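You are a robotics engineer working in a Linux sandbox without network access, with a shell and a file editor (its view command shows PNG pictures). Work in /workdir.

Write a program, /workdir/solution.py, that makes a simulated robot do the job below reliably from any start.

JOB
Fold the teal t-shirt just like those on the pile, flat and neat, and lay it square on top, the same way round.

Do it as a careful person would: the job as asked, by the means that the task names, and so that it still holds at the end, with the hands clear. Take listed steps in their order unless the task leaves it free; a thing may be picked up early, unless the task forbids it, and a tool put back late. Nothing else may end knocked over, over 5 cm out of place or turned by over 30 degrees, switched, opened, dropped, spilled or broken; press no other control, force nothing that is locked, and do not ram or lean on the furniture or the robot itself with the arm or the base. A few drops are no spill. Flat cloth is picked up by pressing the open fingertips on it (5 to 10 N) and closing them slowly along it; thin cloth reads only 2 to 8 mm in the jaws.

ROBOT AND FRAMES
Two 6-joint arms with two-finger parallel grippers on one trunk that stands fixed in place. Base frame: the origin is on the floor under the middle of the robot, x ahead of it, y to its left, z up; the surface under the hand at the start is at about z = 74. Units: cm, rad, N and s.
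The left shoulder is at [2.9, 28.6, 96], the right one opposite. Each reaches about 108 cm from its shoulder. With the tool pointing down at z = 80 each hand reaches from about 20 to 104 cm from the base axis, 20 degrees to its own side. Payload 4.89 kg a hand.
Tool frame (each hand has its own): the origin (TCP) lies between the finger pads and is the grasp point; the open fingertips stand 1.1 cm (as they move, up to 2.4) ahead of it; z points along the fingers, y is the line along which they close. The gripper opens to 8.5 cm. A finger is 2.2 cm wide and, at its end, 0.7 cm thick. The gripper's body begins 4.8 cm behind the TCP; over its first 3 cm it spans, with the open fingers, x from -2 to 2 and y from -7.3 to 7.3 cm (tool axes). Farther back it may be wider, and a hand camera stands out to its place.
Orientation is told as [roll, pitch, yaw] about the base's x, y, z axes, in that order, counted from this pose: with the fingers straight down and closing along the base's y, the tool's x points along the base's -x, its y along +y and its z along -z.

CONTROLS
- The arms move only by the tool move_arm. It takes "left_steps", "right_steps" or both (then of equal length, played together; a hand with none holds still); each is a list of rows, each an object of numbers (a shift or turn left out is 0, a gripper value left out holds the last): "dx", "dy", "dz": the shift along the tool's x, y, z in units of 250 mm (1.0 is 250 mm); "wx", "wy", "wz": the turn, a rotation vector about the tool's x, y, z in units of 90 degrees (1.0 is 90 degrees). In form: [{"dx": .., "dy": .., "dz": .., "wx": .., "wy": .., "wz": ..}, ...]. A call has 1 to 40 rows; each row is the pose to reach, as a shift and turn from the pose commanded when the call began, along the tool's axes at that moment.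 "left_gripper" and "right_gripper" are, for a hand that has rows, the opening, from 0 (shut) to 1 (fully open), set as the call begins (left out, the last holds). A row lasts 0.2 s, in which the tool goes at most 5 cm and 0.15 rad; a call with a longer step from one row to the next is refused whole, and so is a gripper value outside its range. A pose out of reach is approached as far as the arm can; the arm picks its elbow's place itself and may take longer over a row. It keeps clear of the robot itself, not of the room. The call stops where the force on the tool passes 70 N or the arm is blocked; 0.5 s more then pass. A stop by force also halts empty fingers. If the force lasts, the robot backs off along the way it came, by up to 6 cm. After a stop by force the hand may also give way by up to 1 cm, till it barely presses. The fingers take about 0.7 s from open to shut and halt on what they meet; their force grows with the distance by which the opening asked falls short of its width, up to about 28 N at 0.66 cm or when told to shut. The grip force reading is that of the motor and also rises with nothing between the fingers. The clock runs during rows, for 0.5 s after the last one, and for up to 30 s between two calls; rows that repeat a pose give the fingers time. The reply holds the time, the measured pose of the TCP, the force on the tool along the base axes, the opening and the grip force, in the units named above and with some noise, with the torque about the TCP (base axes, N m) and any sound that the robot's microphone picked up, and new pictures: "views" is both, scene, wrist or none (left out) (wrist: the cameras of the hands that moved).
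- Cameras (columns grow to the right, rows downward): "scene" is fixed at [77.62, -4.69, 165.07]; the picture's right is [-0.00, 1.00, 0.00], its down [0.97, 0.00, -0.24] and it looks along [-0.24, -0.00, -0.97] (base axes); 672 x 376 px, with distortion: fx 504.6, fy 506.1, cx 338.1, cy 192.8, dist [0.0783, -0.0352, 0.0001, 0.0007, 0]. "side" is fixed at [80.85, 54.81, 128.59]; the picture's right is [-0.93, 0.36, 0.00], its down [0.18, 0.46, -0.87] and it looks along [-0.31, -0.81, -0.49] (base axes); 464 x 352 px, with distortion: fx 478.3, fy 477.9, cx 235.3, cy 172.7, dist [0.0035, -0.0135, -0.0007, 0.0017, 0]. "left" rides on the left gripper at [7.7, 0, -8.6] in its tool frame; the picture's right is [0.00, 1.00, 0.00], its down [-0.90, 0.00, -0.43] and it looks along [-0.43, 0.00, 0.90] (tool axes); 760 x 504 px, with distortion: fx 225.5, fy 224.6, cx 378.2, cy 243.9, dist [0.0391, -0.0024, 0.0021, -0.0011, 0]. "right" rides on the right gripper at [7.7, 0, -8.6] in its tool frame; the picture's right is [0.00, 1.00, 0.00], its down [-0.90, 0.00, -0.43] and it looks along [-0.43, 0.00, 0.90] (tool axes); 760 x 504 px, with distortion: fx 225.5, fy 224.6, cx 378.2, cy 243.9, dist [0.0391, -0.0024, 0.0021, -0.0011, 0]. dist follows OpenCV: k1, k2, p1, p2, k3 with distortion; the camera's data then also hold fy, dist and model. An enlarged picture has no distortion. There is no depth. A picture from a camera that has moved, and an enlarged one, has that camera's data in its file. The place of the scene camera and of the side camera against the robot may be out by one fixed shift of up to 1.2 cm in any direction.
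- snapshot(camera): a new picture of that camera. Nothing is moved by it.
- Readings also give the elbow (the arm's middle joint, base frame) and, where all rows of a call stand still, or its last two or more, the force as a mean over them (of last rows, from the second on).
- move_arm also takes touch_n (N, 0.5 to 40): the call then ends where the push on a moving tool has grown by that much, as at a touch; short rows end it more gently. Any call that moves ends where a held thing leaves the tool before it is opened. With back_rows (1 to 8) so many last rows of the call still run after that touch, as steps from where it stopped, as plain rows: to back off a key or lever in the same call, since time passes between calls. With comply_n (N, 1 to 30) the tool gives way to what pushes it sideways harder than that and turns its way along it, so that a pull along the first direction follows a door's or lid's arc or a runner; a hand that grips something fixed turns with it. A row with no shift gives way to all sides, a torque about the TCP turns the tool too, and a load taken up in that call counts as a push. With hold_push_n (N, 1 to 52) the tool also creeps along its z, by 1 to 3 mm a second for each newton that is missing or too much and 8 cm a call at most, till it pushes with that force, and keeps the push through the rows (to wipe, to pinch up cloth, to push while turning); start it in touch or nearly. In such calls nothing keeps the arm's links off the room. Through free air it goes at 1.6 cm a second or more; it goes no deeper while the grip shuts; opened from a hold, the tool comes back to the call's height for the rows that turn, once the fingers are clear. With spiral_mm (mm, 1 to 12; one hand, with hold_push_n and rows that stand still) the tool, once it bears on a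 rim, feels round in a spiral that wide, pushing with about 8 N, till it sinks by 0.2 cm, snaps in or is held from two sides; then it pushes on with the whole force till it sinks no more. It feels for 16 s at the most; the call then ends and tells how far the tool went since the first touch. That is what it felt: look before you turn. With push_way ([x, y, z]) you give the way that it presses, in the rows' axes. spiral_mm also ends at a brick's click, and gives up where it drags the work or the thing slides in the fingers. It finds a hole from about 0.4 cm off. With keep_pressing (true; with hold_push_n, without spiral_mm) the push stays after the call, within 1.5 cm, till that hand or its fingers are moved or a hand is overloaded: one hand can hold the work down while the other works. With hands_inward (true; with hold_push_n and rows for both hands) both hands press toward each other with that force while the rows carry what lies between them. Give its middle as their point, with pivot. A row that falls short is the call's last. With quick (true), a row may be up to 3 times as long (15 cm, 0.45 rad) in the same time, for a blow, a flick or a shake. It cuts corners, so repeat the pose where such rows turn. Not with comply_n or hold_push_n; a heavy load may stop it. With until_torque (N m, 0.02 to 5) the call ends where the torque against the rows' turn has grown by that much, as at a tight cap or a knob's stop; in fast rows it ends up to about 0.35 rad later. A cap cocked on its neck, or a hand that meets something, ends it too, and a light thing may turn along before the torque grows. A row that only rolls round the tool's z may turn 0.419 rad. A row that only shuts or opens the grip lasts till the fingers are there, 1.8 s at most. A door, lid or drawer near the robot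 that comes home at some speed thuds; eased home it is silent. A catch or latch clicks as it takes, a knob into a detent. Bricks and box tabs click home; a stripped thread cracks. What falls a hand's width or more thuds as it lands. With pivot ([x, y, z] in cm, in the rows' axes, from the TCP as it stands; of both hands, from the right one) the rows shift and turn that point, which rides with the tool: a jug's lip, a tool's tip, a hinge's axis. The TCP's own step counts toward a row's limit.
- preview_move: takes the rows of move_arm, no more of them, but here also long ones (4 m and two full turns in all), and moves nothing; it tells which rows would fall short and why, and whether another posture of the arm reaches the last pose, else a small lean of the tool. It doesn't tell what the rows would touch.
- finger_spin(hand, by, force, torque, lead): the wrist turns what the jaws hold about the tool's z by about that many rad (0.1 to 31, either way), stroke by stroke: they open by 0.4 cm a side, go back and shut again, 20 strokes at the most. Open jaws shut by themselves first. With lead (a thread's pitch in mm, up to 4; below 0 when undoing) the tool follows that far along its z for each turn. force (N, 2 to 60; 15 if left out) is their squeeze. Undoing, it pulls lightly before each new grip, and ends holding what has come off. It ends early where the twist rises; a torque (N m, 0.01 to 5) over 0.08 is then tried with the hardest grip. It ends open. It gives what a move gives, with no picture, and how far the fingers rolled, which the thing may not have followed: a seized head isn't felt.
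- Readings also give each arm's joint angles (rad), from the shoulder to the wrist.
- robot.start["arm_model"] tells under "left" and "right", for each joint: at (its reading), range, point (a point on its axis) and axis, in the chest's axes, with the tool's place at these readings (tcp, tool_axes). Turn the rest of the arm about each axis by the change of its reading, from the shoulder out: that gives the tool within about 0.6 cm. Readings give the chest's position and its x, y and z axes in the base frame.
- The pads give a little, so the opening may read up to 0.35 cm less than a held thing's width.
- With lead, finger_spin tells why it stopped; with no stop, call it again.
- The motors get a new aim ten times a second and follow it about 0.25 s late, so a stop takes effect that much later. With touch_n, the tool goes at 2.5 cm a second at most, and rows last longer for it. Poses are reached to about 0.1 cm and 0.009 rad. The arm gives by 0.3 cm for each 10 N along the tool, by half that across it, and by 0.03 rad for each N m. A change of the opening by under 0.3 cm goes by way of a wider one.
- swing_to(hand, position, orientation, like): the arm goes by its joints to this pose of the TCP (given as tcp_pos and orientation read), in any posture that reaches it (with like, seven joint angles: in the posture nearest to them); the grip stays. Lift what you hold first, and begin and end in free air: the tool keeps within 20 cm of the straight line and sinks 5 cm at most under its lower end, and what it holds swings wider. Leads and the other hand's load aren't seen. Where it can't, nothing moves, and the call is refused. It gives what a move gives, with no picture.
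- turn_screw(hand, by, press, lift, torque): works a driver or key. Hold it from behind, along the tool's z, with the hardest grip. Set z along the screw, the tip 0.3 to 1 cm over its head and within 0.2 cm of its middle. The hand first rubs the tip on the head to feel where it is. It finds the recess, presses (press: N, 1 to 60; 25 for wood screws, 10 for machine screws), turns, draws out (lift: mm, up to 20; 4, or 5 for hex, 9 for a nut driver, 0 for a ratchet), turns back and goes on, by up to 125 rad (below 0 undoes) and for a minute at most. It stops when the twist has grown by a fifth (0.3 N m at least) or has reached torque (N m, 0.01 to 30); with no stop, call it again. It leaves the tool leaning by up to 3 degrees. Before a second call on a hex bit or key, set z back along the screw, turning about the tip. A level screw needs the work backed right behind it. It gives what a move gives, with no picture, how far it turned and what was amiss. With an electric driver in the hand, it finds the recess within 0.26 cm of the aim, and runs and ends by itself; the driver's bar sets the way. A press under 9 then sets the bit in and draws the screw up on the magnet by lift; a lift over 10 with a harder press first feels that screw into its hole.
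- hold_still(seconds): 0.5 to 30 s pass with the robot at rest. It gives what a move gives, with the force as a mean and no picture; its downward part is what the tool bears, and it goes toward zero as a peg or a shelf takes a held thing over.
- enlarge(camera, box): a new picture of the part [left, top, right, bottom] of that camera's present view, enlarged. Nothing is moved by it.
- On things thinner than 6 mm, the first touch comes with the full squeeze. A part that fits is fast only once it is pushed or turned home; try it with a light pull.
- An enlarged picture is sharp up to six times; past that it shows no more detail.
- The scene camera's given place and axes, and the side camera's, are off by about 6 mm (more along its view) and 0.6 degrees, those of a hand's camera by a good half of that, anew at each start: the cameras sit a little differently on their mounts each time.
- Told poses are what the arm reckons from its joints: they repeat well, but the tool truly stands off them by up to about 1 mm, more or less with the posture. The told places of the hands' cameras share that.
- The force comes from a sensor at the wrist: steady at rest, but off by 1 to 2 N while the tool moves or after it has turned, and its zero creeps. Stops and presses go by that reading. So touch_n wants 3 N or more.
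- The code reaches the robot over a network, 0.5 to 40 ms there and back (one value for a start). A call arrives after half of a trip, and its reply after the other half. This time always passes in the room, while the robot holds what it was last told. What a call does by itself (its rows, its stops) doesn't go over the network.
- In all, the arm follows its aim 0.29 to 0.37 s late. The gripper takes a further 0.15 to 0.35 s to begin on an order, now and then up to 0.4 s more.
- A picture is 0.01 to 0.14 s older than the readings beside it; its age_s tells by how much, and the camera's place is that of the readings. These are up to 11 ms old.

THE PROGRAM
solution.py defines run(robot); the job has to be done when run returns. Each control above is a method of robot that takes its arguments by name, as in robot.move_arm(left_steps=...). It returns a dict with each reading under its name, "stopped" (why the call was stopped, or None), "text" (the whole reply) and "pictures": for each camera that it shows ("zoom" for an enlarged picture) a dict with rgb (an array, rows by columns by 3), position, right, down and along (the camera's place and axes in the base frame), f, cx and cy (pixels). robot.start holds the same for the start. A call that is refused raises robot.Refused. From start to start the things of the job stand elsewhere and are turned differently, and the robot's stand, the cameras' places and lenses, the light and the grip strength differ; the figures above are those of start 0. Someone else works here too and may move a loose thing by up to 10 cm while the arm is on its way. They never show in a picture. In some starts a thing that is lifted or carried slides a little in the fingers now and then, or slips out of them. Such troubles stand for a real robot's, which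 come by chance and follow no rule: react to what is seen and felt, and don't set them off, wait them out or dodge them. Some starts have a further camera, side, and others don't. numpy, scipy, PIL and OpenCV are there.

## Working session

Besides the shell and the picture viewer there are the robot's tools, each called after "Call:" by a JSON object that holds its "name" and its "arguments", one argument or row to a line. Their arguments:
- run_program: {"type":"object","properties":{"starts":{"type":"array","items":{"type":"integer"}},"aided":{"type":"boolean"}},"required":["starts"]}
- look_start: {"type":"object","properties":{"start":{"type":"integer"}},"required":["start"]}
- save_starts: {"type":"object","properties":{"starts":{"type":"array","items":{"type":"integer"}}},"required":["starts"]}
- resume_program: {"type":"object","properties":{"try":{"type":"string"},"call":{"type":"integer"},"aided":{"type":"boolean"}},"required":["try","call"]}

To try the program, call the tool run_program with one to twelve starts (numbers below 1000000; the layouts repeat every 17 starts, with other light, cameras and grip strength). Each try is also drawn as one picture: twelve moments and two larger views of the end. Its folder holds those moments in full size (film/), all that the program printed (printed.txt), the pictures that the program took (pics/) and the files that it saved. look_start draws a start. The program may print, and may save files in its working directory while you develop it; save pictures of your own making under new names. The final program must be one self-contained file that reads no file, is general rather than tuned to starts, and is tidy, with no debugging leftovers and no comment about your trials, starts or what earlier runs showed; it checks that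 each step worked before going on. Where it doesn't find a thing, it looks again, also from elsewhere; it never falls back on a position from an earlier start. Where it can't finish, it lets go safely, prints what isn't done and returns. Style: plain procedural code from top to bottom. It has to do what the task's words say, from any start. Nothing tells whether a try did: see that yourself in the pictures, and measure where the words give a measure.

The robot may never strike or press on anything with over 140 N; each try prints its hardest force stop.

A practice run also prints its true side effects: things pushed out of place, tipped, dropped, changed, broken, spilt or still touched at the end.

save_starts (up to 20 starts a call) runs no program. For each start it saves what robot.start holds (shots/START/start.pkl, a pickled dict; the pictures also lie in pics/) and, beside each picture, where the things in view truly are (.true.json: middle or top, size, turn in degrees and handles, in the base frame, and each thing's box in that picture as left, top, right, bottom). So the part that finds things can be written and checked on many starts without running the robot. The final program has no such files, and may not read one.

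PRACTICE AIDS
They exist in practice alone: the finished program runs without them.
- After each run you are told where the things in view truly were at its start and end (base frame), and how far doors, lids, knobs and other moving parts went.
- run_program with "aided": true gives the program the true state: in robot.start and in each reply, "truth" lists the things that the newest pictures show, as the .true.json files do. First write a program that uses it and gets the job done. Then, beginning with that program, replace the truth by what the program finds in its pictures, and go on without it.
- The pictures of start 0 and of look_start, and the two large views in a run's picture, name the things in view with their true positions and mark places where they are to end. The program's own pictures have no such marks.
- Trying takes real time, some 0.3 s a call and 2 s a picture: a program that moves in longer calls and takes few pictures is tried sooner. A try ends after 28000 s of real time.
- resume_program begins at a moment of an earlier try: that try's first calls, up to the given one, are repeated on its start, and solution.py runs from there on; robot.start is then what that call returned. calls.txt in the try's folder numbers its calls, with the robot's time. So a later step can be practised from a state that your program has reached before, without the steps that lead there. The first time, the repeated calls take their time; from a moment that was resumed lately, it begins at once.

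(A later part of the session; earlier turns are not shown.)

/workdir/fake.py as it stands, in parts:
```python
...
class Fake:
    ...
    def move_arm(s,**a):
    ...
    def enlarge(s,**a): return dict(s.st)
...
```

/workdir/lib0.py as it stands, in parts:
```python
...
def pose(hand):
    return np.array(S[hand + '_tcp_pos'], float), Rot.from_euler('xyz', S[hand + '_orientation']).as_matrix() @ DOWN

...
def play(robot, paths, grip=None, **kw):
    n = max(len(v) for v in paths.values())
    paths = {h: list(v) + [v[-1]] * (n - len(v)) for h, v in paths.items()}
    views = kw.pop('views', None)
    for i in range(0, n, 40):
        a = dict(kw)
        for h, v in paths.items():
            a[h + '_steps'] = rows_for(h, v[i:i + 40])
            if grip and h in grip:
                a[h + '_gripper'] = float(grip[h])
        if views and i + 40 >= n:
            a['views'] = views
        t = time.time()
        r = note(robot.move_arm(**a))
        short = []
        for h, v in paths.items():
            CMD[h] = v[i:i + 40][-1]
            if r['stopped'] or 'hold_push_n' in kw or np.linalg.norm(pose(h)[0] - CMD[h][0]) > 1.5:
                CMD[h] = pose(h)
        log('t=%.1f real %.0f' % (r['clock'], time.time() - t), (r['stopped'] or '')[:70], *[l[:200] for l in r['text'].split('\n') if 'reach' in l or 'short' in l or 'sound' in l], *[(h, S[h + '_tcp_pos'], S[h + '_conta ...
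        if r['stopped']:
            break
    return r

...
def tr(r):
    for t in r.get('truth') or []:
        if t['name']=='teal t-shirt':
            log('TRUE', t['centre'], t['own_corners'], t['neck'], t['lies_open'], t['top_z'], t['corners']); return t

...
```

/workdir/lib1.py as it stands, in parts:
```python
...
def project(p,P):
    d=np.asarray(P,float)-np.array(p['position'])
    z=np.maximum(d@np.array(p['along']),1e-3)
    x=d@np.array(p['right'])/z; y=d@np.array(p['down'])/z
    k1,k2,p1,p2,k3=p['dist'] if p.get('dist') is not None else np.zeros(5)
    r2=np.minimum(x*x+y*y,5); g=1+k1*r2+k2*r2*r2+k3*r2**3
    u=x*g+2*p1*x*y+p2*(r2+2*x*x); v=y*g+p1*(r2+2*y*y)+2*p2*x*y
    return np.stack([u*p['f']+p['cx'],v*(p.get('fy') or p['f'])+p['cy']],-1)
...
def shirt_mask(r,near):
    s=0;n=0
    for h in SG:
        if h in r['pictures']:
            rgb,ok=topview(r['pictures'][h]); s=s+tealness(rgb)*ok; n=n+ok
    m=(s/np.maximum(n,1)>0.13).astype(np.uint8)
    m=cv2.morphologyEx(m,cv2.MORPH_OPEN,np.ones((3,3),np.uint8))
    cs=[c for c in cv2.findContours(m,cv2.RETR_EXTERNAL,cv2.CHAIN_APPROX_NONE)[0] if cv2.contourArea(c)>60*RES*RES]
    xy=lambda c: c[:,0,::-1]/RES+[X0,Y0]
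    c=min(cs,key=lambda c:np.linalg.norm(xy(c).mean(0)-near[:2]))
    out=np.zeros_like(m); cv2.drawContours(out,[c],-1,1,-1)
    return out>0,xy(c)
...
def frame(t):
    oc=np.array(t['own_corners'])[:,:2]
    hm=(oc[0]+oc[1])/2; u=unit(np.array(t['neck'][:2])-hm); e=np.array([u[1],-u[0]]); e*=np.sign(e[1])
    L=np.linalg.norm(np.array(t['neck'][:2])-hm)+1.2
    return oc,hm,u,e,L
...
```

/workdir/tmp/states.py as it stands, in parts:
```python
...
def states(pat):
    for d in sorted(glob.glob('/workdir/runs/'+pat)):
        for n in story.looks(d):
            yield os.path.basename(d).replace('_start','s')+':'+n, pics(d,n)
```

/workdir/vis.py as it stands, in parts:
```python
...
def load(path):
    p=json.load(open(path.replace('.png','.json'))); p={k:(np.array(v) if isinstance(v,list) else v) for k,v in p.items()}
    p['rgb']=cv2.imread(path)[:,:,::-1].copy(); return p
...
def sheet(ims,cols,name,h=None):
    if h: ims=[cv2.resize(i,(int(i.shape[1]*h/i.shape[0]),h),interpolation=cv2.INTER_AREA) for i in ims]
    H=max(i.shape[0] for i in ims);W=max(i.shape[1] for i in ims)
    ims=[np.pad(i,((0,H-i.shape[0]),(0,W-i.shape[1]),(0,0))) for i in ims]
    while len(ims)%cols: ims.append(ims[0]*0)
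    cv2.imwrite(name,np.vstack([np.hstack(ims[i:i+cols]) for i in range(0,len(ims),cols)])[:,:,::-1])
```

View /workdir/tmp/a.png

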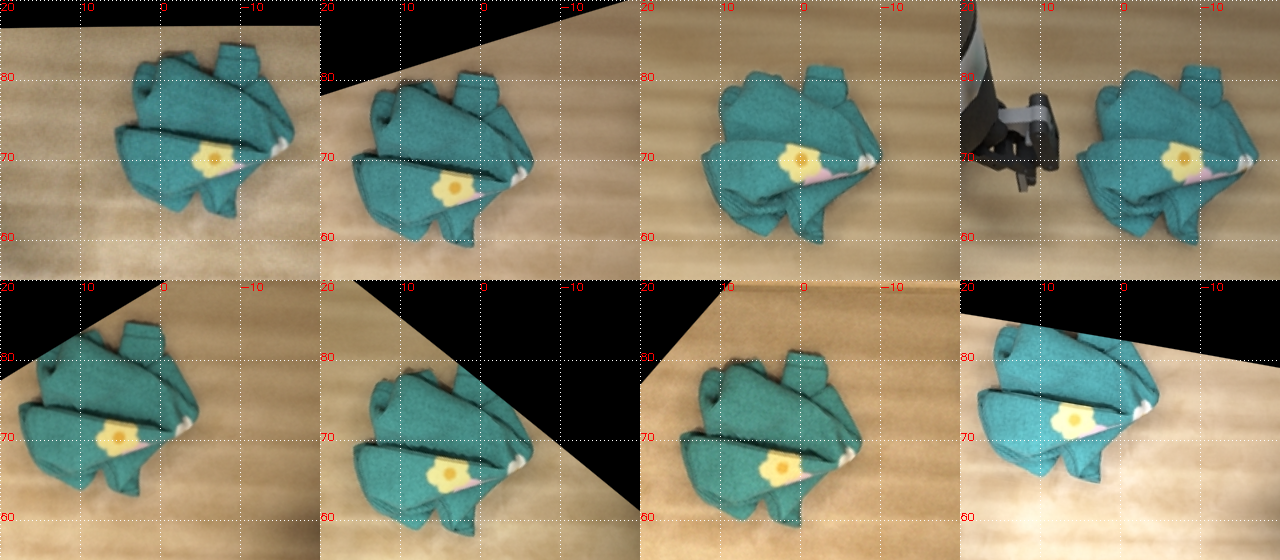

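```bash
cd /workdir; mkdir -p old; mv lib0.py lib1.py exp.py old/; cp solution.py old/sol_exp010.py; cat > prog.py <<'E'
"""Spread the teal t-shirt face down, fold it like those on the pile and lay it on top.

Lengths are in cm. A frame on the table is (origin, across, up): "up" points from a
shirt's hem to its collar. Heights are those of the fingertips above the table.
"""
import cv2
import numpy as np
from scipy import ndimage
from scipy.optimize import least_squares
from scipy.spatial.transform import Rotation

TABLE = 74.0
FINGERTIP = 2.4
FULL_OPENING = 8.5
QUARTER = np.pi / 2
DOWN = np.diag([-1.0, 1.0, -1.0])
SIDE = {'left': 1, 'right': -1}
OTHER = {'left': 'right', 'right': 'left'}
ARM_BASE = {'left': np.array([6.0, 42.0]), 'right': np.array([6.0, -42.0])}

PIXELS_PER_CM = 4
MAP_CORNER = np.array([15.0, -50.0])
MAP_SHAPE = (90 * PIXELS_PER_CM, 120 * PIXELS_PER_CM)
MAP_XY = MAP_CORNER + np.moveaxis(np.indices(MAP_SHAPE), 0, -1) / PIXELS_PER_CM

readings = {}
aim = {}
pile = {}
V = {}  #DEV


def log(*a):  #DEV
    with open('log.txt', 'a') as f:  #DEV
        print(*[np.round(x, 2).tolist() if isinstance(x, (np.ndarray, float)) else x for x in a], file=f)  #DEV


# ---------------------------------------------------------------- geometry

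def unit(vector):
    return vector / max(np.linalg.norm(vector), 1e-9)


def left_of(vector):
    return np.stack([-vector[..., 1], vector[..., 0]], -1)


def jaw_yaw(direction, near=0.0):
    """The yaw nearest to `near` at which the jaws close along `direction`."""
    yaw = np.arctan2(direction[1], direction[0]) - QUARTER
    return near + (yaw - near + QUARTER) % np.pi - QUARTER


def to_table(frame, across, up):
    return frame[0] + across * frame[1] + up * frame[2]


def to_frame(frame, points):
    return (points - frame[0]) @ frame[1], (points - frame[0]) @ frame[2]


def tool_axes(yaw=0.0, lean=(0, 0)):
    """Fingers down, turned by yaw, then leant by a vector (rad) toward where they point."""
    tilt = Rotation.from_rotvec([lean[1], -lean[0], 0])
    return (tilt * Rotation.from_euler('z', yaw)).as_matrix() @ DOWN


def tip_at(xy, height, yaw=0.0, lean=(0, 0)):
    axes = tool_axes(yaw, lean)
    return np.array([xy[0], xy[1], TABLE + height]) - FINGERTIP * axes[:, 2], axes


def tip_xy(hand):
    position, axes = aim[hand]
    return (position + FINGERTIP * axes[:, 2])[:2]


def hand_yaw(hand):
    closing = aim[hand][1][:, 1]
    return np.arctan2(-closing[0], closing[1])


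# ---------------------------------------------------------------- moving

def measured_pose(hand):
    turn = Rotation.from_euler('xyz', readings[hand + '_orientation']).as_matrix()
    return np.array(readings[hand + '_tcp_pos'], float), turn @ DOWN


def sample_ways(ways, step):
    """Cut the hands' way points into equally many poses, each short enough for a row."""
    poses = {hand: [aim[hand]] for hand in ways}
    for i in range(max(len(way) for way in ways.values())):
        legs = {}
        for hand, way in ways.items():
            position, axes = poses[hand][-1]
            goal, goal_axes = way[min(i, len(way) - 1)]
            legs[hand] = position, axes, goal - position, Rotation.from_matrix(axes.T @ goal_axes).as_rotvec()
        count = int(max(max(np.linalg.norm(leg[2]) / step, np.linalg.norm(leg[3]) / 0.14) for leg in legs.values())) + 1
        for hand, (position, axes, shift, turn) in legs.items():
            for part in np.arange(1, count + 1) / count:
                poses[hand].append((position + shift * part, axes @ Rotation.from_rotvec(turn * part).as_matrix()))
    return {hand: way[1:] for hand, way in poses.items()}


def rows_for(hand, poses):
    origin, origin_axes = aim[hand]
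    rows = []
    last_turn = np.zeros(3)
    for position, axes in poses:
        turn = Rotation.from_matrix(origin_axes.T @ axes).as_rotvec()
        if np.linalg.norm(turn - last_turn) > 3:
            turn *= 1 - 2 * np.pi / np.linalg.norm(turn)
        last_turn = turn
        values = np.r_[origin_axes.T @ (position - origin) / 25, turn / QUARTER]
        rows.append(dict(zip(('dx', 'dy', 'dz', 'wx', 'wy', 'wz'), values.tolist())))
    return rows


def move(robot, ways, opening=None, step=4.6, **options):
    """Take the hands through their way points together; True if nothing stopped them."""
    poses = sample_ways(ways, step)
    for first in range(0, len(next(iter(poses.values()))), 40):
        arguments = dict(options)
        for hand in ways:
            arguments[hand + '_steps'] = rows_for(hand, poses[hand][first:first + 40])
            if opening is not None:
                arguments[hand + '_gripper'] = opening / FULL_OPENING
        readings.update(robot.move_arm(**arguments))
        log('t=%.1f' % readings['clock'], (readings['stopped'] or '')[:70], *[l[:200] for l in readings['text'].split('\n') if 'reach' in l or 'short' in l or 'sound' in l], *[(h[0], readings[h + '_tcp_pos'], readings[h + '_contact_force'], readings[h + '_opening'], readings[h + '_finger_force']) for h in ways])  #DEV
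        for hand in ways:
            aim[hand] = poses[hand][first:first + 40][-1]
            if readings['stopped'] or np.linalg.norm(measured_pose(hand)[0] - aim[hand][0]) > 1.5:
                aim[hand] = measured_pose(hand)
        if readings['stopped']:
            return False
    return True


def holds(hand):
    return 0.07 < readings[hand + '_opening'] < 2.5 and readings[hand + '_finger_force'] > 1.5


def raised(hand, by):
    return aim[hand][0] + [0, 0, by], aim[hand][1]


def let_go(robot, hands, opening=3.5):
    move(robot, {hand: [aim[hand]] for hand in hands}, opening)


def go_above(robot, goals, **options):
    """Take empty hands to poses in free air, rising straight off the cloth first."""
    ways = {hand: [raised(hand, max(0.0, TABLE + 14 - aim[hand][0][2])), goal] for hand, goal in goals.items()}
    return move(robot, ways, 3.5, **options)


def pinch(robot, grips, opening=3.5, height=-0.2):
    """Press the open fingertips on the cloth and close them. grips: hand -> (place, yaw)."""
    def pressing(hand, level):
        place, yaw = grips[hand]
        outward = place - ARM_BASE[hand]
        sideways = np.array([np.cos(yaw), np.sin(yaw)])
        lean = np.clip((np.linalg.norm(outward) - 86) / 25, 0, 0.6)
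        return tip_at(place, level + 0.8 * lean, yaw, lean * np.sign(sideways @ outward) * sideways)

    log('PINCH', *[(h, np.round(g[0], 1).tolist(), round(float(g[1]), 2)) for h, g in grips.items()])  #DEV
    levels = dict.fromkeys(grips, height)
    ways = {hand: [pressing(hand, level) for level in (9, 2, height + 1, height + 0.4, height)] for hand in grips}
    if not move(robot, ways, opening):
        return False
    for _ in range(3):
        light = [hand for hand in grips if readings[hand + '_contact_force'][2] < 3]
        for hand in light:
            levels[hand] -= 0.2
        if light:
            move(robot, {hand: [pressing(hand, levels[hand])] for hand in light})
    move(robot, {hand: [aim[hand]] for hand in grips}, 0)
    if all(holds(hand) for hand in grips):
        return True
    let_go(robot, grips)
    return False


def carry(robot, ways, step=4.6):
    """Move hands that hold the cloth; True if they all arrive with it."""
    return move(robot, ways, 0, step) and all(holds(hand) for hand in ways)


# ---------------------------------------------------------------- seeing

def project(picture, points):
    offset = points - np.array(picture['position'])
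    depth = np.maximum(offset @ np.array(picture['along']), 1e-3)
    x = offset @ np.array(picture['right']) / depth
    y = offset @ np.array(picture['down']) / depth
    k1, k2, p1, p2, k3 = picture['dist']
    r2 = np.minimum(x * x + y * y, 5)
    radial = 1 + k1 * r2 + k2 * r2 ** 2 + k3 * r2 ** 3
    column = (x * radial + 2 * p1 * x * y + p2 * (r2 + 2 * x * x)) * picture['f'] + picture['cx']
    row = (y * radial + p1 * (r2 + 2 * y * y) + 2 * p2 * x * y) * picture['fy'] + picture['cy']
    return np.clip(column, -9, 9999).astype(np.float32), np.clip(row, -9, 9999).astype(np.float32)


def teal_map(pictures, height):
    """Where the hand cameras see teal, on a level map at this height above the table."""
    total = np.zeros(MAP_SHAPE)
    count = np.zeros(MAP_SHAPE)
    for picture in pictures:
        column, row = project(picture, np.dstack([MAP_XY, np.full(MAP_SHAPE, TABLE + height)]))
        rgb = cv2.remap(np.ascontiguousarray(picture['rgb']), column, row, cv2.INTER_LINEAR).astype(float)
        rows, columns = picture['rgb'].shape[:2]
        above_fingers = row < picture['cy'] + 34 + 0.6 * np.maximum(0, abs(column - picture['cx']) - 95)
        seen = (column > 1) & (column < columns - 2) & (row > 1) & (row < rows - 2) & above_fingers
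        total += seen * (rgb[..., 1] - rgb[..., 0]) / (rgb[..., 1] + rgb[..., 0] + 12)
        count += seen
    teal = (total / np.maximum(count, 1) > 0.13).astype(np.uint8)
    return cv2.morphologyEx(teal, cv2.MORPH_OPEN, np.ones((3, 3), np.uint8))


def patches(teal):
    """The shirt-sized teal patches, largest first, each with its outline running anticlockwise."""
    found = []
    for contour in cv2.findContours(teal, cv2.RETR_EXTERNAL, cv2.CHAIN_APPROX_NONE)[0]:
        area = cv2.contourArea(contour) / PIXELS_PER_CM ** 2
        if area < 120:
            continue
        inside = cv2.drawContours(np.zeros_like(teal), [contour], -1, 1, -1)
        hull = cv2.drawContours(np.zeros_like(teal), [cv2.convexHull(contour)], -1, 1, -1)
        outline = ndimage.gaussian_filter1d(MAP_CORNER + contour[:, 0, ::-1] / PIXELS_PER_CM, 1, axis=0, mode='wrap')
        if cv2.contourArea(outline.astype(np.float32), True) < 0:
            outline = outline[::-1]
        way = np.r_[0, np.cumsum(np.linalg.norm(np.diff(outline, axis=0), axis=1))]
        outline = np.stack([np.interp(np.arange(0, way[-1], 0.5), way, column) for column in outline.T], 1)
        depth = ndimage.distance_transform_edt(inside) - ndimage.distance_transform_edt(1 - inside) + 0.5 - inside
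        found.append({'area': area, 'outline': outline, 'depth': depth / PIXELS_PER_CM,
                      'middle': MAP_XY[inside > 0].mean(0), 'holes': MAP_XY[inside > teal],
                      'print': MAP_XY[ndimage.binary_opening(hull > teal, iterations=5)]})
    return sorted(found, key=lambda patch: -patch['area'])


def depth_at(patch, points):
    """How far inside the patch's outline the points lie."""
    return ndimage.map_coordinates(patch['depth'], np.moveaxis((points - MAP_CORNER) * PIXELS_PER_CM, -1, 0),
                                   order=1, mode='nearest')


def area_of(points):
    return len(points) / PIXELS_PER_CM ** 2


def as_folded(patch):
    """Centre, collar direction and size of a patch that looks like a folded shirt, print up."""
    corners = cv2.boxPoints(cv2.minAreaRect(patch['outline'].astype(np.float32))).astype(float)
    across, up = sorted((corners[1] - corners[0], corners[2] - corners[1]), key=np.linalg.norm)
    width, length = np.linalg.norm(across), np.linalg.norm(up)
    hull_area = cv2.contourArea(cv2.convexHull(patch['outline'].astype(np.float32)))
    if not (14 < width < 26 and 19 < length < 31 and hull_area > 0.88 * width * length and area_of(patch['print']) > 45):
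        return None
    centre = corners.mean(0)
    flowers = patch['print'].mean(0)
    up = unit(up * np.sign(up @ (centre - flowers)))
    return {'frame': (centre, left_of(up), up), 'width': width, 'length': length, 'flowers': flowers}


def find_pile(pictures, height):
    folded = [as_folded(patch) for patch in patches(teal_map(pictures, height))]
    return next((found for found in folded if found), None)


def find_shirt(pictures, height=0.3):
    """The largest teal patch that is not the pile."""
    pile.update(find_pile(pictures, pile['height']) or {})
    teal = teal_map(pictures, height)
    across, up = to_frame(pile['frame'], MAP_XY)
    teal[(abs(across) < pile['width'] / 2 + 1.5) & (abs(up) < pile['length'] / 2 + 1.5)] = 0
    return next(iter(patches(teal)), None)


def take_pictures(robot, goals):
    readings['pictures'] = {}
    go_above(robot, goals, views='wrist')
    log('LOOK', readings['clock'], [[t.get(k) for k in ('centre', 'own_corners', 'neck', 'top_z', 'corners')] for t in readings.get('truth') or [] if t['name'] == 'teal t-shirt'], [(t['centre'], t['yaw']) for t in readings.get('truth') or [] if 'folded' in t['name']])  #DEV
    return [readings['pictures'][hand] for hand in goals if hand in readings['pictures']]


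def overview(robot, hands=SIDE, lean=0.0):
    return take_pictures(robot, {hand: tip_at((52, 15 * SIDE[hand]), 40, 0, (lean, 0)) for hand in hands})


def best_chord(patch, lengths, misfit):
    """Try all pairs of outline points that lie so far apart along the outline.

    misfit gets depth(across, inward), measured from a pair's middle, and half the pair's distance.
    Returns the least misfit and the two points.
    """
    best = (np.inf, None, None)
    starts = patch['outline']
    for length in np.arange(lengths[0], lengths[1], 0.5):
        ends = np.roll(starts, -int(2 * length), 0)
        half = np.maximum(np.linalg.norm(ends - starts, axis=1, keepdims=True) / 2, 1e-3)
        along = ((ends - starts) / (2 * half))[:, None]

        def depth(across, inward):
            across, inward = np.broadcast_arrays(across, inward + 0 * half)
            points = (starts + ends)[:, None] / 2 + across[..., None] * along + inward[..., None] * left_of(along)
            return depth_at(patch, points)

        costs = misfit(depth, half)
        i = int(np.argmin(costs))
        if costs[i] < best[0]:
            best = (costs[i], starts[i], ends[i])
    return best


def find_square_end(patch, widths, side):
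    """A straight edge of such a width with two sides square to it: a hem or a cuff."""
    def misfit(depth, half):
        edge = abs(depth(half * np.linspace(-1, 1, 11), 0)).mean(1)
        sides = [abs(depth(sign * half, np.linspace(0.2, 1, 5) * side)).mean(1) for sign in (1, -1)]
        return edge + np.maximum(*sides) + np.maximum(0, widths[0] - 2 * half[:, 0])

    return best_chord(patch, widths, misfit)


def find_hem(patch):
    """The two corners of the hem, left one first, and the direction into the shirt."""
    misfit, first, second = find_square_end(patch, (26, 35), 8)
    log('hem', misfit, first, second, float(np.linalg.norm(first - second)))  #DEV
    if misfit > 1.3:
        return None
    return *sorted((first, second), key=lambda corner: -corner[1]), left_of(unit(second - first))


def find_collar(patch):
    """The middle between the collar's two peaks: a shallow dip, with shoulders sloping away."""
    def misfit(depth, half):
        part = np.linspace(-1, 1, 9)
        cost = 2 * abs(depth(half * part, 1.1 * (1 - part ** 2))).mean(1)
        cost += 0.15 * np.maximum(0, abs(2 * half[:, 0] - 10.4) - 0.8)
        out = np.array([0.6, 1.1, 2.5, 4, 5.5, 7, 8.5])
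        drop = np.interp(out, [0, 1.1, 4.8, 8.5], [0, 1.4, 3.2, 4.7])
        for sign in (1, -1):
            cost += 0.5 * (np.minimum(abs(depth(sign * (half + out), drop)), 2) / (0.7 + out / 8)).mean(1)
        return cost + np.clip(2 - depth(np.array([-8, 0, 8] * 2), np.repeat([8, 14], 3)), 0, 3).mean(1)

    misfit, first, second = best_chord(patch, (8.5, 13.5), misfit)
    log('collar', misfit, first, second)  #DEV
    return (first + second) / 2 if misfit < 1.6 else None


def side_reach(patch, frame, levels):
    """How far the outline reaches to the frame's two sides at these levels."""
    across, up = to_frame(frame, patch['outline'])
    bands = [np.r_[0, across[abs(up - level) < 1]] for level in levels]
    return np.array([band.max() for band in bands]), np.array([-band.min() for band in bands])


def as_flat(patch, hem):
    """The frame, at the middle of the hem, of a shirt that lies spread out with its collar nearest."""
    collar = find_collar(patch) if hem else None
    if collar is None:
        return None
    origin = (hem[0] + hem[1]) / 2
    up = unit(collar - origin)
    frame = origin, -left_of(up), up
    length = np.linalg.norm(collar - origin)
    left, right = side_reach(patch, frame, (3, 8, 13, 18))
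    log('flat', length, float(up @ hem[2]), left, right, patch['area'], area_of(patch['holes']))  #DEV
    square = up @ hem[2] > 0.99 and up[0] < -0.9 and (left + right).min() > 29 and abs(left - right).max() < 3.5
    return frame if square and 39.5 < length < 45 else None


def tip_grip(patch, tip, inset=1.5):
    """A place just inside this tip of the outline, and the direction from the tip into the cloth."""
    near = MAP_XY[(patch['depth'] > 0) & (np.linalg.norm(MAP_XY - tip, axis=-1) < 4)]
    inward = unit(near.mean(0) - tip)
    return tip + inset * inward, inward


def farthest(patch, point):
    return patch['outline'][np.argmax(np.linalg.norm(patch['outline'] - point, axis=1))]


def follow(frame, points, patch):
    """Shift and turn a frame so that these outline points, which ride on it, fit the new outline."""
    across, up = (values[:, None] for values in to_frame(frame, points))

    def moved(change):
        turn = Rotation.from_euler('z', change[2] / 20).as_matrix()[:2, :2]
        return frame[0] + change[:2], turn @ frame[1], turn @ frame[2]

    fit = least_squares(lambda change: depth_at(patch, to_table(moved(change - 10), across, up)),
                        np.full(3, 10.0), loss='soft_l1', f_scale=0.3, diff_step=0.01)
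    log('follow', fit.x - 10, float(abs(fit.fun).mean()))  #DEV
    return moved(fit.x - 10)


# ---------------------------------------------------------------- finding the pile

def survey(robot):
    """Find the pile, looking farther out if need be, and measure it from close above."""
    for lean in (0.3, 0.0, 0.5):
        pictures = overview(robot, lean=lean)
        for height in (4.0, 8.0):
            pile.update(find_pile(pictures, height) or {}, height=height)
            if 'frame' in pile and measure_pile(robot):
                return True
    return False


def measure_pile(robot):
    """Two pictures from above: the print's shift between them gives the pile's height."""
    centre = pile['frame'][0]
    pictures = [picture for offset in (7, -7)
                for picture in take_pictures(robot, {'left': tip_at(centre + [3, offset], 31)})]
    views = [find_pile([picture], pile['height']) for picture in pictures]
    if len(views) < 2 or not all(views):
        return False
    cameras = np.array([picture['position'] for picture in pictures])
    baseline = cameras[0, :2] - cameras[1, :2]
    mismatch = (views[0]['flowers'] - views[1]['flowers']) @ unit(baseline) / np.linalg.norm(baseline)
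    pile['height'] -= (cameras[0, 2] - TABLE - pile['height']) * mismatch / (1 - mismatch)
    found = find_pile(pictures, pile['height'])
    pile.update(found or {})
    log('PILE', pile['frame'][0], float(np.degrees(np.arctan2(*pile['frame'][2][::-1])) - 90), pile['width'], pile['length'], pile['height'], np.array(to_frame(pile['frame'], pile['flowers'])))  #DEV
    return found is not None


def lane():
    """The y along which a spread shirt stays clear of the pile."""
    corners = [to_table(pile['frame'], a * pile['width'] / 2, b * pile['length'] / 2) for a in (1, -1) for b in (1, -1)]
    return float(np.clip(min(corner[1] for corner in corners) - 21, -6, 0))


# ---------------------------------------------------------------- spreading the shirt

def grip_an_end(robot, shirt):
    """The left hand takes a cuff that sticks out, or else the most outlying tip."""
    if shirt['area'] < 600:
        go_above(robot, {'right': tip_at((45, -36), 28)})
        shirt = find_shirt(take_pictures(robot, {'left': tip_at(shirt['middle'] + [3, 0], 30)}), 0.5)
        if shirt is None:
            return False
    misfit, first, second = find_square_end(shirt, (4, 10), 2.5)
    log('cuff', misfit, first, second)  #DEV
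    if misfit < 0.5 and np.linalg.norm(first - ARM_BASE['left']) < 103:
        place = (first + second) / 2 + V.get('cuff_in', 1.7) * left_of(unit(second - first))
        return pinch(robot, {'left': (place, jaw_yaw(second - first))}, 5.2)
    reachable = shirt['outline'][np.linalg.norm(shirt['outline'] - ARM_BASE['left'], axis=1) < 92]
    if len(reachable) == 0:
        reachable = shirt['outline']
    place, inward = tip_grip(shirt, farthest({'outline': reachable}, shirt['middle']))
    return pinch(robot, {'left': (place, jaw_yaw(inward))}, 4.5)


def drag_out(robot, hand):
    """Let the shirt hang from one hand, then draw it out across the table."""
    side = SIDE[hand]
    go_above(robot, {OTHER[hand]: tip_at((45, -36 * side), 28)})
    yaw = V.get('drag_yaw', 1.74) * side
    start = tip_xy(hand)
    return carry(robot, {hand: [raised(hand, max(0.0, TABLE + 17 - aim[hand][0][2])),
                                tip_at((44, -14 * side), 48, yaw), tip_at((39, -20 * side), 44, yaw),
                                tip_at((39, -8 * side), 35, yaw), tip_at((39, 24 * side), 3.5, yaw)]})


def hold_level(half, yaws, x, height, lean=0.0):
    """Both hands side by side across the lane."""
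    return {hand: tip_at((x, lane() + side * half), height, yaws[hand], (lean, 0)) for hand, side in SIDE.items()}


def carry_level(robot, half, yaws, way, step=4.6):
    return carry(robot, {hand: [hold_level(half, yaws, *point)[hand] for point in way] for hand in SIDE}, step)


def lift_and_stretch(robot, toward, x, height):
    """Lift what both hands hold to hang across the lane and pull it taut.

    Returns half the distance between the hands and their yaws, or None if a hold is lost.
    """
    left, right = tip_xy('left'), tip_xy('right')
    middle = (left + right) / 2
    half = np.linalg.norm(left - right) / 2 - 1
    slant = np.arctan2(right[0] - left[0], left[1] - right[1])
    yaws = {hand: hand_yaw(hand) - slant for hand in SIDE}
    goal = np.array([x, lane()])
    way = [(middle + 8 * toward, 0.4 * height, slant), ((middle + 8 * toward + goal) / 2, 0.85 * height, 0.6 * slant),
           (goal, height, 0.2 * slant), (goal, height, 0.0)]
    ways = {hand: [tip_at(centre + side * half * np.array([-np.sin(turn), np.cos(turn)]), level, yaws[hand] + turn)
                   for centre, level, turn in way] for hand, side in SIDE.items()}
    if not carry(robot, ways):
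        return None
    move(robot, {hand: [pose] for hand, pose in hold_level(min(half + 9, 28), yaws, x, height).items()}, touch_n=3)
    if not all(holds(hand) for hand in SIDE):
        return None
    return (tip_xy('left')[1] - tip_xy('right')[1]) / 2 - 0.5, yaws


def lay_toward_robot(robot):
    """Stretch the shirt between the hands and lay it down, so that what hung lowest lies farthest."""
    hold = lift_and_stretch(robot, np.zeros(2), 58, 38)
    return hold is not None and carry_level(robot, *hold, [(66, 32), (54, 20), (35, 2)])


def take_tip(robot, hand, shirt, tip):
    place, inward = tip_grip(shirt, tip, V.get('tip_in', 1.5))
    return pinch(robot, {hand: (place, jaw_yaw(inward, 0.7 * SIDE[hand]))}, V.get('tip_op', 4.0))


def open_out(robot, hand):
    """From one hand's hold, work toward holding both sleeves, which lays the hem bare.

    Hung by a sleeve, the shirt's lowest tip is the opposite corner; stretched between these
    two, the other sleeve hangs lowest. After a slip, a hand that still holds keeps its hold.
    """
    for attempt in range(2):
        if not drag_out(robot, hand):
            return
        free = OTHER[hand]
        shirt = find_shirt(take_pictures(robot, {free: tip_at((46, 14 * SIDE[free]), 32)}))
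        if shirt is None:
            return
        tip = farthest(shirt, tip_xy(hand))
        log('tail', float(np.linalg.norm(tip - tip_xy(hand))))  #DEV
        if not take_tip(robot, free, shirt, tip):
            return
        if attempt or np.linalg.norm(tip - tip_xy(hand)) > 41:
            break
        let_go(robot, [hand])
        hand = free
    if not lay_toward_robot(robot):
        return
    let_go(robot, [free])
    shirt = find_shirt(take_pictures(robot, {free: tip_at((52, 6 * SIDE[free]), 40)}))
    if shirt is not None and find_hem(shirt) is None:
        tip = shirt['outline'][np.argmax(shirt['outline'][:, 0] + 0.3 * SIDE[free] * shirt['outline'][:, 1] * (shirt['outline'][:, 0] > shirt['outline'][:, 0].max() - 4) - 50 * (shirt['outline'][:, 0] < shirt['outline'][:, 0].max() - 4))]
        if take_tip(robot, free, shirt, tip) and not lay_toward_robot(robot):
            return
    let_go(robot, SIDE)


def lay_by_hem(robot, hem):
    """Hang the shirt by the corners of its hem and lay it down flat, collar nearest."""
    left, right, inward = hem
    across = unit(left - right)
    slant = np.arctan2(-across[0], across[1])
    grips = {hand: (corner - 1.8 * SIDE[hand] * across + inward, slant - SIDE[hand] * QUARTER)
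             for hand, corner in (('left', left), ('right', right))}
    if not pinch(robot, grips):
        return
    if V.get('back'):
        hold = lift_and_stretch(robot, inward, 58, 44)
        if hold is None or not carry_level(robot, *hold, [(60, 41), (50, 31), (37, 17), (37, 17), (52, 36), (48, 44), (36, 44)], 4):
            return
    else:
        hold = lift_and_stretch(robot, inward, 40, 44)
    if hold and carry_level(robot, *hold, [(29, 41), (39, 31), (66, 4, -0.5), (70, 0.8, -0.5)], 4):
        let_go(robot, SIDE)


def spread(robot):
    """Work until the shirt lies flat and face down; returns its patch and frame, or None."""
    hem_tries = 0
    for _ in range(V.get('rounds', 14)):
        if readings['clock'] > V.get('limit', 1e9): return None  #DEV
        holding = [hand for hand in SIDE if holds(hand)]
        if holding:
            let_go(robot, holding[1:]) if holding[1:] else None
            open_out(robot, holding[0])
            hem_tries = 0
            continue
        shirt = find_shirt(overview(robot))
        if shirt is None or shirt['outline'][:, 0].max() > 76:
            shirt = find_shirt(overview(robot, lean=0.3))
        if shirt is None:
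            continue
        hem = find_hem(shirt)
        frame = as_flat(shirt, hem)
        if frame and area_of(shirt['holes']) < 15:
            return shirt, frame
        if frame:
            # Face up: start again from the sleeve on the other side.
            pinch(robot, {'left': (to_table(frame, *sleeve_grip(shirt, frame, -1)), jaw_yaw(frame[1]))}, 4)
        elif hem and hem_tries < 2:
            hem_tries += 1
            lay_by_hem(robot, hem)
        else:
            grip_an_end(robot, shirt)
    return None


# ---------------------------------------------------------------- folding

def sleeve_grip(shirt, frame, side):
    """A place near the sleeve's outer end, in the shirt's frame."""
    across, up = to_frame(frame, shirt['outline'])
    i = np.argmax(np.where((up > 26) & (up < 35), side * across + 0.25 * up, -np.inf))
    return to_frame(frame, tip_grip(shirt, shirt['outline'][i], 2.0)[0])


def fold_over(robot, folds, rise, lean, end_height, grip_height=-0.2):
    """Pinch the cloth and turn it over in an arc. folds: hand -> (start, end, yaw)."""
    if not pinch(robot, {hand: (start, yaw) for hand, (start, end, yaw) in folds.items()}, 4, grip_height):
        return False
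    ways = {}
    for hand, (start, end, yaw) in folds.items():
        ways[hand] = []
        for part in np.arange(1, 9) / 8:
            progress = (1 - np.cos(np.pi * part)) / 4 + part / 2
            height = rise * np.linalg.norm(end - start) / 2 * np.sin(np.pi * part) + end_height * part
            ways[hand].append(tip_at(start + (end - start) * progress, height, yaw, unit(start - end) * lean * part))
    arrived = carry(robot, ways, 3)
    let_go(robot, folds, 3)
    return arrived


def fold_side(robot, shirt, frame, hand):
    """Fold one side and its sleeve onto the back; returns the new patch and frame, or None."""
    side = SIDE[hand]
    crease = side * V.get('crease', pile['width'] / 2 - 0.1)
    hem_corner = side * (side_reach(shirt, frame, [2.5])[side < 0][0] - 1.3), 2.5
    folds = {who: (to_table(frame, across, up), to_table(frame, 2 * crease - across, up), jaw_yaw(frame[1]))
             for who, (across, up) in ((hand, sleeve_grip(shirt, frame, side)), (OTHER[hand], hem_corner))}
    staying = shirt['outline'][side * to_frame(frame, shirt['outline'])[0] < 6]
    fold_over(robot, folds, 0.85, V.get('side_lean', 0.5), 1.2)
    shirt = find_shirt(overview(robot), 0.6)
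    if shirt is None:
        return None
    frame = follow(frame, staying, shirt)
    reach = side_reach(shirt, frame, np.arange(2, 38, 2))[side < 0]
    log('side', reach)  #DEV
    return (shirt, frame) if abs(reach - abs(crease)).max() < V.get('tol', 2.0) else None


def fold_hem_up(robot, shirt, frame):
    """Fold the strip in two, hem onto the shoulders; returns the packet's frame and length, or None."""
    up = to_frame(frame, shirt['outline'])[1]
    crease = up.max() - pile['length']
    left, right = side_reach(shirt, frame, [2.5])
    folds = {hand: (to_table(frame, across, 1.2), to_table(frame, across, 2 * crease - V.get('short', 2.6)),
                    jaw_yaw(frame[2], -SIDE[hand] * QUARTER))
             for hand, across in (('left', left[0] - 2.5), ('right', 2.5 - right[0]))}
    fold_over(robot, folds, 0.75, V.get('cross_lean', 0.4), 2.2, 0.0)
    packet = find_shirt(overview(robot), 1.2)
    if packet is None:
        return None
    across, up = to_frame(frame, packet['outline'])
    left, right = side_reach(packet, frame, np.linspace(up.min() + 3, up.max() - 6, 6))
    length = np.ptp(up)
    log('packet', length, left, right, float(np.ptp(across)))  #DEV
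    if abs(length - pile['length']) > V.get('tol', 2.0) or abs(np.ptp(across) - pile['width']) > V.get('tol', 2.0) + 0.3:
        return None
    middle = (left - right).mean() / 2
    return (to_table(frame, middle, np.median(np.sort(up[abs(across - middle) < 4])[:14])), frame[1], frame[2]), length


# ---------------------------------------------------------------- laying it on the pile

def scoop(robot, frame, level):
    """Slide one finger of the left hand under the packet's folded edge and close on it."""
    yaw = jaw_yaw(frame[2], -QUARTER)

    def lower_finger_at(depth, height, half_opening):
        position, axes = tip_at(to_table(frame, 0, depth), level + height, yaw, 0.75 * frame[2])
        return position + axes[:, 1] * np.sign(axes[2, 1]) * (half_opening + 0.7), axes

    depth = V.get('scoop_in', 2.5)
    move(robot, {'left': [lower_finger_at(-3, 9, 2.2)]}, 4.4)
    move(robot, {'left': [lower_finger_at(-2.5, 0.3, 2.2), lower_finger_at(-1, 0, 2.2), lower_finger_at(depth, 0, 2.2)]}, step=2)
    move(robot, {'left': [lower_finger_at(depth, 0, half) for half in (2.2, 2.2, 1.5, 0.8, 0.6, 0.6, 0.6)]}, 0)
    return holds('left')


def lay_on_pile(robot, frame, length):
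    """Hang the packet by its folded edge and lay it on the pile, which turns its front up."""
    yaw = jaw_yaw(frame[2], -QUARTER)
    if V.get('pinch_packet'):
        held = pinch(robot, {'left': (to_table(frame, 0, 1.3), yaw)}, V['pinch_packet'], 0.3)
        lean = 0.0
    else:
        held = scoop(robot, frame, 0.0)
        lean = 0.75
    top = pile['height']
    hanging = length - V.get('bite', 2.0)
    if not held or not carry(robot, {'left': [tip_at(to_table(frame, 0, 7), 11, yaw, lean * frame[2]),
                                              tip_at(to_table(frame, 0, 15), top + hanging + 4, yaw)]}, 3):
        return False
    forward = pile['frame'][2]
    yaw = jaw_yaw(forward, -QUARTER)

    def over_pile(up, height, lean):
        return tip_at(to_table(pile['frame'], 0, up), top + height, yaw, lean * forward)

    far, near = length / 2 + V.get('over', 0.0), length / 2 - hanging
    if not carry(robot, {'left': [over_pile(far, hanging + 3, 0.5)] * 3}, 3):
        return False
    if V.get('film'): robot.snapshot(camera='scene'); robot.snapshot(camera='right')  #DEV
    way = [over_pile(far - 1, hanging, 0.5), over_pile(far - 8, hanging - 6, 0.7), over_pile(near + 2, 4, 0.8),
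           over_pile(near, 1.6, 0.8)]
    arrived = carry(robot, {'left': way}, 2.5)
    let_go(robot, ['left'], 3)
    move(robot, {'left': [over_pile(near - 4, 2.5, 0.8), over_pile(near - 5, 10, 0.6)]})
    return arrived


def check_pile(robot):
    pictures = take_pictures(robot, {'left': tip_at(pile['frame'][0] + [3, 0], 34)})
    found = find_pile(pictures, pile['height'] + 2)
    robot.enlarge(camera='left', box=[250, 60, 510, 290])  #DEV
    if found is None:
        return False
    log('END', found['width'], found['length'], np.array(to_frame(pile['frame'], found['frame'][0])), np.array(to_frame(pile['frame'], found['flowers'])))  #DEV
    return True


def finish(robot, shirt, frame):
    for hand in SIDE:
        folded = fold_side(robot, shirt, frame, hand)
        if folded is None:
            return 'side'
        shirt, frame = folded
    packet = fold_hem_up(robot, shirt, frame)
    if packet is None:
        return 'cross'
    robot.enlarge(camera='left', box=[200, 0, 460, 200])  #DEV
    measure_pile(robot)
    go_above(robot, {'right': tip_at((45, -18), 30), 'left': tip_at(packet[0][0], 25, -1.0)})
    if not lay_on_pile(robot, *packet):
        return 'carry'
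    return 'done' if check_pile(robot) else 'not neat'


def run(robot):
    readings.update(robot.start)
    for hand in SIDE:
        aim[hand] = measured_pose(hand)
    variant(robot)  #DEV
    if not survey(robot):
        print('no pile')
        return
    flat = spread(robot)
    if flat is None:
        print('not flat')
        return
    robot.enlarge(camera='left', box=[120, 0, 560, 290])  #DEV
    print(finish(robot, *flat), readings['clock'])
E
cat > dev.py <<'E'


def variant(robot):
    import json
    L = [53.31,53.79,62.7,53.92,67.02,49.31,57.32,49.78,62.07,56.0,60.56,63.45,59.98,59.37,58.88,67.13,67.71]
    k = int(np.argmin(np.abs(np.array(L) - robot.start['left_tcp_pos'][0])))
    vs = json.load(open('/workdir/tmp/variants.json'))
    V.update(vs['all']); V.update(vs.get(str(k), {}))
    log('variant', k, V)
E
cat prog.py dev.py > solution.py; python3 -c "import solution"; cat runs/006_start5/calls.txt | sed -n 15,30p | cut -c1-150; cat runs/010_start5/calls.txt | cut -c1-120 | sed -n 20,40p; ls runs/010_start5/pics
```

```text
15 38.5 s move_arm
16 43.7 s move_arm
17 44.6 s move_arm
18 46.5 s move_arm
19 50.6 s move_arm
20 51.8 s move_arm
21 56.4 s move_arm
22 57.9 s move_arm
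23 61.4 s move_arm
24 61.5 s enlarge
25 65.0 s move_arm
26 65.9 s move_arm
27 71.6 s move_arm
28 74.7 s move_arm
29 77.0 s move_arm
30 81.6 s move_arm
20 51.8 s move_arm
21 56.4 s move_arm
22 57.9 s move_arm
23 61.4 s move_arm
24 65.0 s move_arm
25 65.9 s move_arm
26 67.4 s move_arm
27 71.1 s move_arm
28 73.2 s move_arm
29 78.5 s move_arm
30 80.2 s move_arm
31 83.8 s move_arm
32 83.8 s enlarge
33 87.3 s move_arm
34 88.3 s move_arm
35 89.8 s move_arm
36 93.5 s move_arm
37 94.9 s move_arm
38 98.8 s move_arm
39 101.3 s move_arm
40 105.8 s move_arm
032_left.json
032_left.png
032_right.json
032_right.png
032_scene.json
032_scene.png
038_left.json
038_left.png
038_right.json
038_right.png
038_scene.json
038_scene.png
042_left.json
042_left.png
042_right.json
042_right.png
044_zoom.json
044_zoom.png
050_left.json
050_left.png
050_right.json
050_right.png
050_scene.json
050_scene.png
054_left.json
054_left.png
054_right.json
054_right.png
055_zoom.json
055_zoom.png
```

```bash
cd /workdir; cat > tmp/t1.py <<'E'
import sys; sys.path.insert(0,'/workdir'); sys.path.insert(0,'/workdir/tmp')
import solution as s, states, vis, numpy as np, cv2, time, json, glob, re
out=[]
s.log=lambda *a: out.append(a)
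piles={0:(74.4,35.5,-89),1:(80,44.5,-68),2:(61.9,40,-78),3:(72.1,29.9,-121),4:(76.2,45.7,-98),5:(68.2,44.6,-87),6:(63.2,35.1,-81),7:(66.6,40.9,-114),8:(71.3,43.9,-70),9:(77.8,37.1,-110),10:(62.8,37.4,-61),11:(63.7,39.5,-67),12:(70.5,28.4,-73),13:(60.9,33.8,-105),14:(57.2,50.2,-90),15:(57.3,48.7,-100),16:(71.9,44.5,-67)}
ims=[]
for pat in sys.argv[1].split(','):
  for name,ps in states.states(pat):
    if len(ps)<2: continue
    k=int(re.search(r's(\d+):',name).group(1))%17; x,y,a=piles[k]; a=np.radians(a+90); u=np.array([np.cos(a),np.sin(a)])
    s.pile.clear(); s.pile.update(frame=(np.array([x,y]),s.left_of(u),u),width=18.9,length=22.9,height=4.2)
    pics=list(ps.values()); t=time.time(); out.clear()
    f=s.find_pile(pics,4.2)
    sh=s.find_shirt(pics)
    if sh is None or sh['area']<450: continue
    hem=s.find_hem(sh); fr=s.as_flat(sh,hem)
    ps_='pile %s %.1f %.1fx%.1f'%((f['frame'][0]-[x,y]).round(1),np.degrees(np.arctan2(*f['frame'][2][::-1])-a),f['width'],f['length']) if f else 'no pile'
    print(name,ps_,'| hem %.2f w%.1f'%(out[0][1],out[0][4]),'col %.2f'%out[1][1] if len(out)>1 else '', ('L%.1f sq%.3f w%s area %d holes %d'%(out[2][1],out[2][2],(out[2][3]+out[2][4]).round(1),out[2][5],out[2][6])) if len(out)>2 else '', 'FLAT' if fr else '', '%.1fs'%(time.time()-t))
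    im=vis.top(pics[0],x0=18,x1=80,y0=-31,y1=31,s=3.5).copy(); px=lambda p:(int((31-p[1])*3.5),int((80-p[0])*3.5))
    for p in out[0][2:4]: cv2.circle(im,px(p),3,(255,0,0) if hem else (0,0,0),-1)
    if fr:
        for sd in (1,-1): cv2.circle(im,px(s.to_table(fr,*s.sleeve_grip(sh,fr,sd))),3,(0,0,255),-1)
    cv2.putText(im,'%s %.2f'%(name,out[0][1]),(5,15),0,0.5,(0,0,0),2); ims.append((out[0][1],im))
ims.sort(key=lambda x:x[0]); vis.sheet([i for _,i in ims],9,'tmp/a.png')
E
python3 tmp/t1.py '005*,006*,0[01][0789]*'
```

```text
005s0:019 pile [-1.3 -2.1] -1.0 20.2x20.7 | hem 1.80 w34.2    0.1s
005s1:020 no pile | hem 0.92 w31.6 col 1.94   0.1s
005s1:031 pile [-2.6 -2.7] 0.0 19.4x21.4 | hem 1.75 w31.5    0.1s
005s1:041 pile [-2.5 -2.5] -0.3 19.5x21.3 | hem 1.71 w31.2    0.1s
005s1:050 no pile | hem 1.64 w26.1    0.1s
005s1:058 pile [-2.3 -2.8] -0.0 19.4x20.3 | hem 2.11 w26.3    0.1s
005s10:020 pile [-1.1 -0.8] -0.2 18.1x20.8 | hem 1.21 w27.3 col 2.06   0.1s
005s10:030 pile [-1.1 -0.9] -0.2 18.4x20.8 | hem 2.83 w26.0    0.1s
005s10:040 pile [-1.1 -0.8] -0.9 18.2x20.8 | hem 2.90 w26.0    0.1s
005s10:057 pile [-1.1 -0.9] -0.3 18.2x20.8 | hem 2.73 w26.1    0.1s
005s11:019 pile [-1.4 -1.4] -0.6 18.1x21.0 | hem 1.62 w26.3    0.1s
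005s11:029 pile [-1.4 -1.4] -0.6 18.2x21.1 | hem 0.60 w31.6 col 0.70 L41.0 sq0.996 w[32.  31.9 31.8 31.9] area 1301 holes 87 FLAT 0.1s
005s11:037 pile [-1.4 -1.4] -1.3 18.2x21.0 | hem 3.30 w32.0    0.1s
005s11:044 pile [-1.4 -1.4] -1.2 18.1x21.0 | hem 3.21 w31.6    0.1s
005s11:052 pile [-1.4 -1.4] -0.6 18.2x21.1 | hem 0.98 w29.6 col 2.16   0.1s
005s2:019 pile [-0.8 -1.1] -1.0 18.4x21.0 | hem 1.65 w33.9    0.1s
005s3:018 pile [-1.  -0.7] -1.1 19.8x21.3 | hem 1.78 w26.4    0.1s
005s3:028 pile [-1.3 -0.9] -1.0 19.4x21.3 | hem 2.33 w26.7    0.1s
005s3:036 pile [-1.3 -0.8] -1.1 19.3x21.2 | hem 3.42 w32.5    0.1s
005s3:043 pile [-1.1 -0.7] -0.8 19.8x21.2 | hem 3.62 w34.2    0.1s
005s4:018 pile [-1.6 -2.2] -0.8 20.6x20.7 | hem 1.47 w27.3    0.1s
005s4:028 no pile | hem 2.70 w30.4    0.1s
005s4:038 pile [-1.6 -2.1] -0.7 20.6x20.7 | hem 2.59 w28.0    0.1s
005s4:047 pile [-1.7 -2.5] -91.0 20.5x20.7 | hem 2.89 w26.0    0.1s
005s4:055 pile [-1.6 -2.3] -0.7 20.7x20.7 | hem 2.99 w26.1    0.1s
005s5:018 pile [-0.6 -0.8] -3.0 19.5x21.2 | hem 0.88 w31.3 col 2.06   0.1s
005s5:028 pile [-0.8 -1.1] -0.3 19.3x21.2 | hem 0.62 w31.6 col 1.58 L40.3 sq1.000 w[31.8 31.8 31.8 31.5] area 1331 holes 82 FLAT 0.1s
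005s5:036 pile [-0.6 -0.9] -3.0 19.2x21.2 | hem 3.75 w30.5    0.1s
005s5:043 pile [-0.6 -0.8] -3.0 19.3x21.2 | hem 4.09 w30.7    0.1s
005s5:051 pile [-0.7 -1.3] -0.3 19.7x21.1 | hem 1.36 w29.0    0.1s
005s6:019 pile [-1.2 -1. ] 0.1 18.1x20.8 | hem 1.98 w33.4    0.1s
005s7:019 no pile | hem 1.79 w32.9    0.1s
005s8:018 pile [-1.3 -2.3] -1.4 19.8x20.5 | hem 1.72 w30.7    0.1s
005s9:020 pile [-1.5 -1.7] -0.5 20.7x21.0 | hem 2.10 w34.0    0.1s
006s0:020 pile [-1.5 -2.1] -1.0 20.2x20.7 | hem 3.20 w34.1    0.1s
006s1:020 pile [-2.6 -2.7] 0.0 19.4x21.3 | hem 2.18 w25.8    0.1s
006s1:031 pile [-2.5 -2.7] -0.2 19.5x21.3 | hem 2.23 w26.3    0.1s
006s10:020 pile [-1.3 -0.7] -0.9 18.0x20.9 | hem 1.51 w26.2    0.1s
006s11:020 pile [-1.3 -1.6] 0.7 18.2x21.4 | hem 2.53 w29.6    0.1s
006s12:020 pile [-1.  -1.3] -0.0 18.7x21.3 | hem 2.99 w34.1    0.1s
006s2:020 pile [-0.9 -1.3] 0.0 18.9x21.1 | hem 1.51 w27.1    0.1s
006s2:031 pile [-0.8 -1.2] 0.3 18.5x21.1 | hem 1.15 w27.8 col 1.36 L23.3 sq0.810 w[26.9 37.3 41.4 38.9] area 1162 holes 0  0.1s
006s2:043 pile [-0.8 -1.3] -1.0 19.0x21.0 | hem 1.27 w31.5 col 2.28   0.1s
006s2:058 pile [-0.8 -1.2] -0.8 18.7x21.0 | hem 1.35 w32.0    0.1s
006s3:019 pile [-1.2 -0.7] -0.2 19.8x21.3 | hem 1.12 w26.7 col 1.94   0.1s
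006s4:020 pile [-1.7 -2.4] 0.1 20.6x20.7 | hem 1.78 w25.9    0.1s
006s5:019 no pile | hem 0.82 w26.6 col 1.85   0.1s
006s5:030 pile [-0.6 -0.8] -3.0 19.0x21.2 | hem 0.99 w30.5 col 1.19 L42.0 sq1.000 w[31.7 31.6 31.4 31.3] area 1309 holes 0 FLAT 0.1s
006s5:051 pile [-0.6 -0.9] -3.0 19.2x21.2 | hem 1.13 w34.1 col 2.00   0.1s
006s5:059 pile [-0.6 -0.9] -3.0 19.2x21.2 | hem 0.86 w34.3 col 1.94   0.1s
006s6:021 pile [-1.2 -1. ] 0.2 18.1x20.8 | hem 1.46 w26.6    0.1s
006s7:020 no pile | hem 1.97 w26.5    0.1s
006s7:032 pile [-0.3 -1.1] -7.0 19.5x20.3 | hem 1.63 w28.8    0.1s
006s7:053 pile [-0.2 -1. ] -6.1 19.6x20.4 | hem 1.14 w34.0 col 2.64   0.1s
006s7:061 pile [-1.  -1.2] -0.5 19.5x20.8 | hem 0.91 w33.5 col 2.67   0.1s
006s9:019 pile [-1.6 -1.8] 0.0 20.9x21.0 | hem 0.87 w27.7 col 1.81   0.1s
006s9:030 pile [-1.5 -1.6] -0.7 20.9x21.0 | hem 0.73 w29.1 col 0.76 L42.0 sq0.996 w[29.4 29.  27.9 28.2] area 1167 holes 0  0.1s
007s5:041 pile [-0.6 -0.8] -3.0 19.0x21.2 | hem 0.95 w30.9 col 1.01 L35.2 sq1.000 w[31.8 32.  31.7 31.5] area 1142 holes 0  0.1s
008s5:042 pile [-0.6 -0.9] -3.0 19.2x21.2 | hem 2.16 w33.2    0.1s
009s5:042 pile [-0.6 -0.9] -3.0 19.4x21.2 | hem 1.20 w31.7 col 0.73 L39.2 sq1.000 w[32.  31.5 30.9 30.9] area 1322 holes 86  0.1s
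010s5:042 pile [-0.6 -0.8] -3.0 19.4x21.2 | hem 2.50 w28.1    0.1s
```

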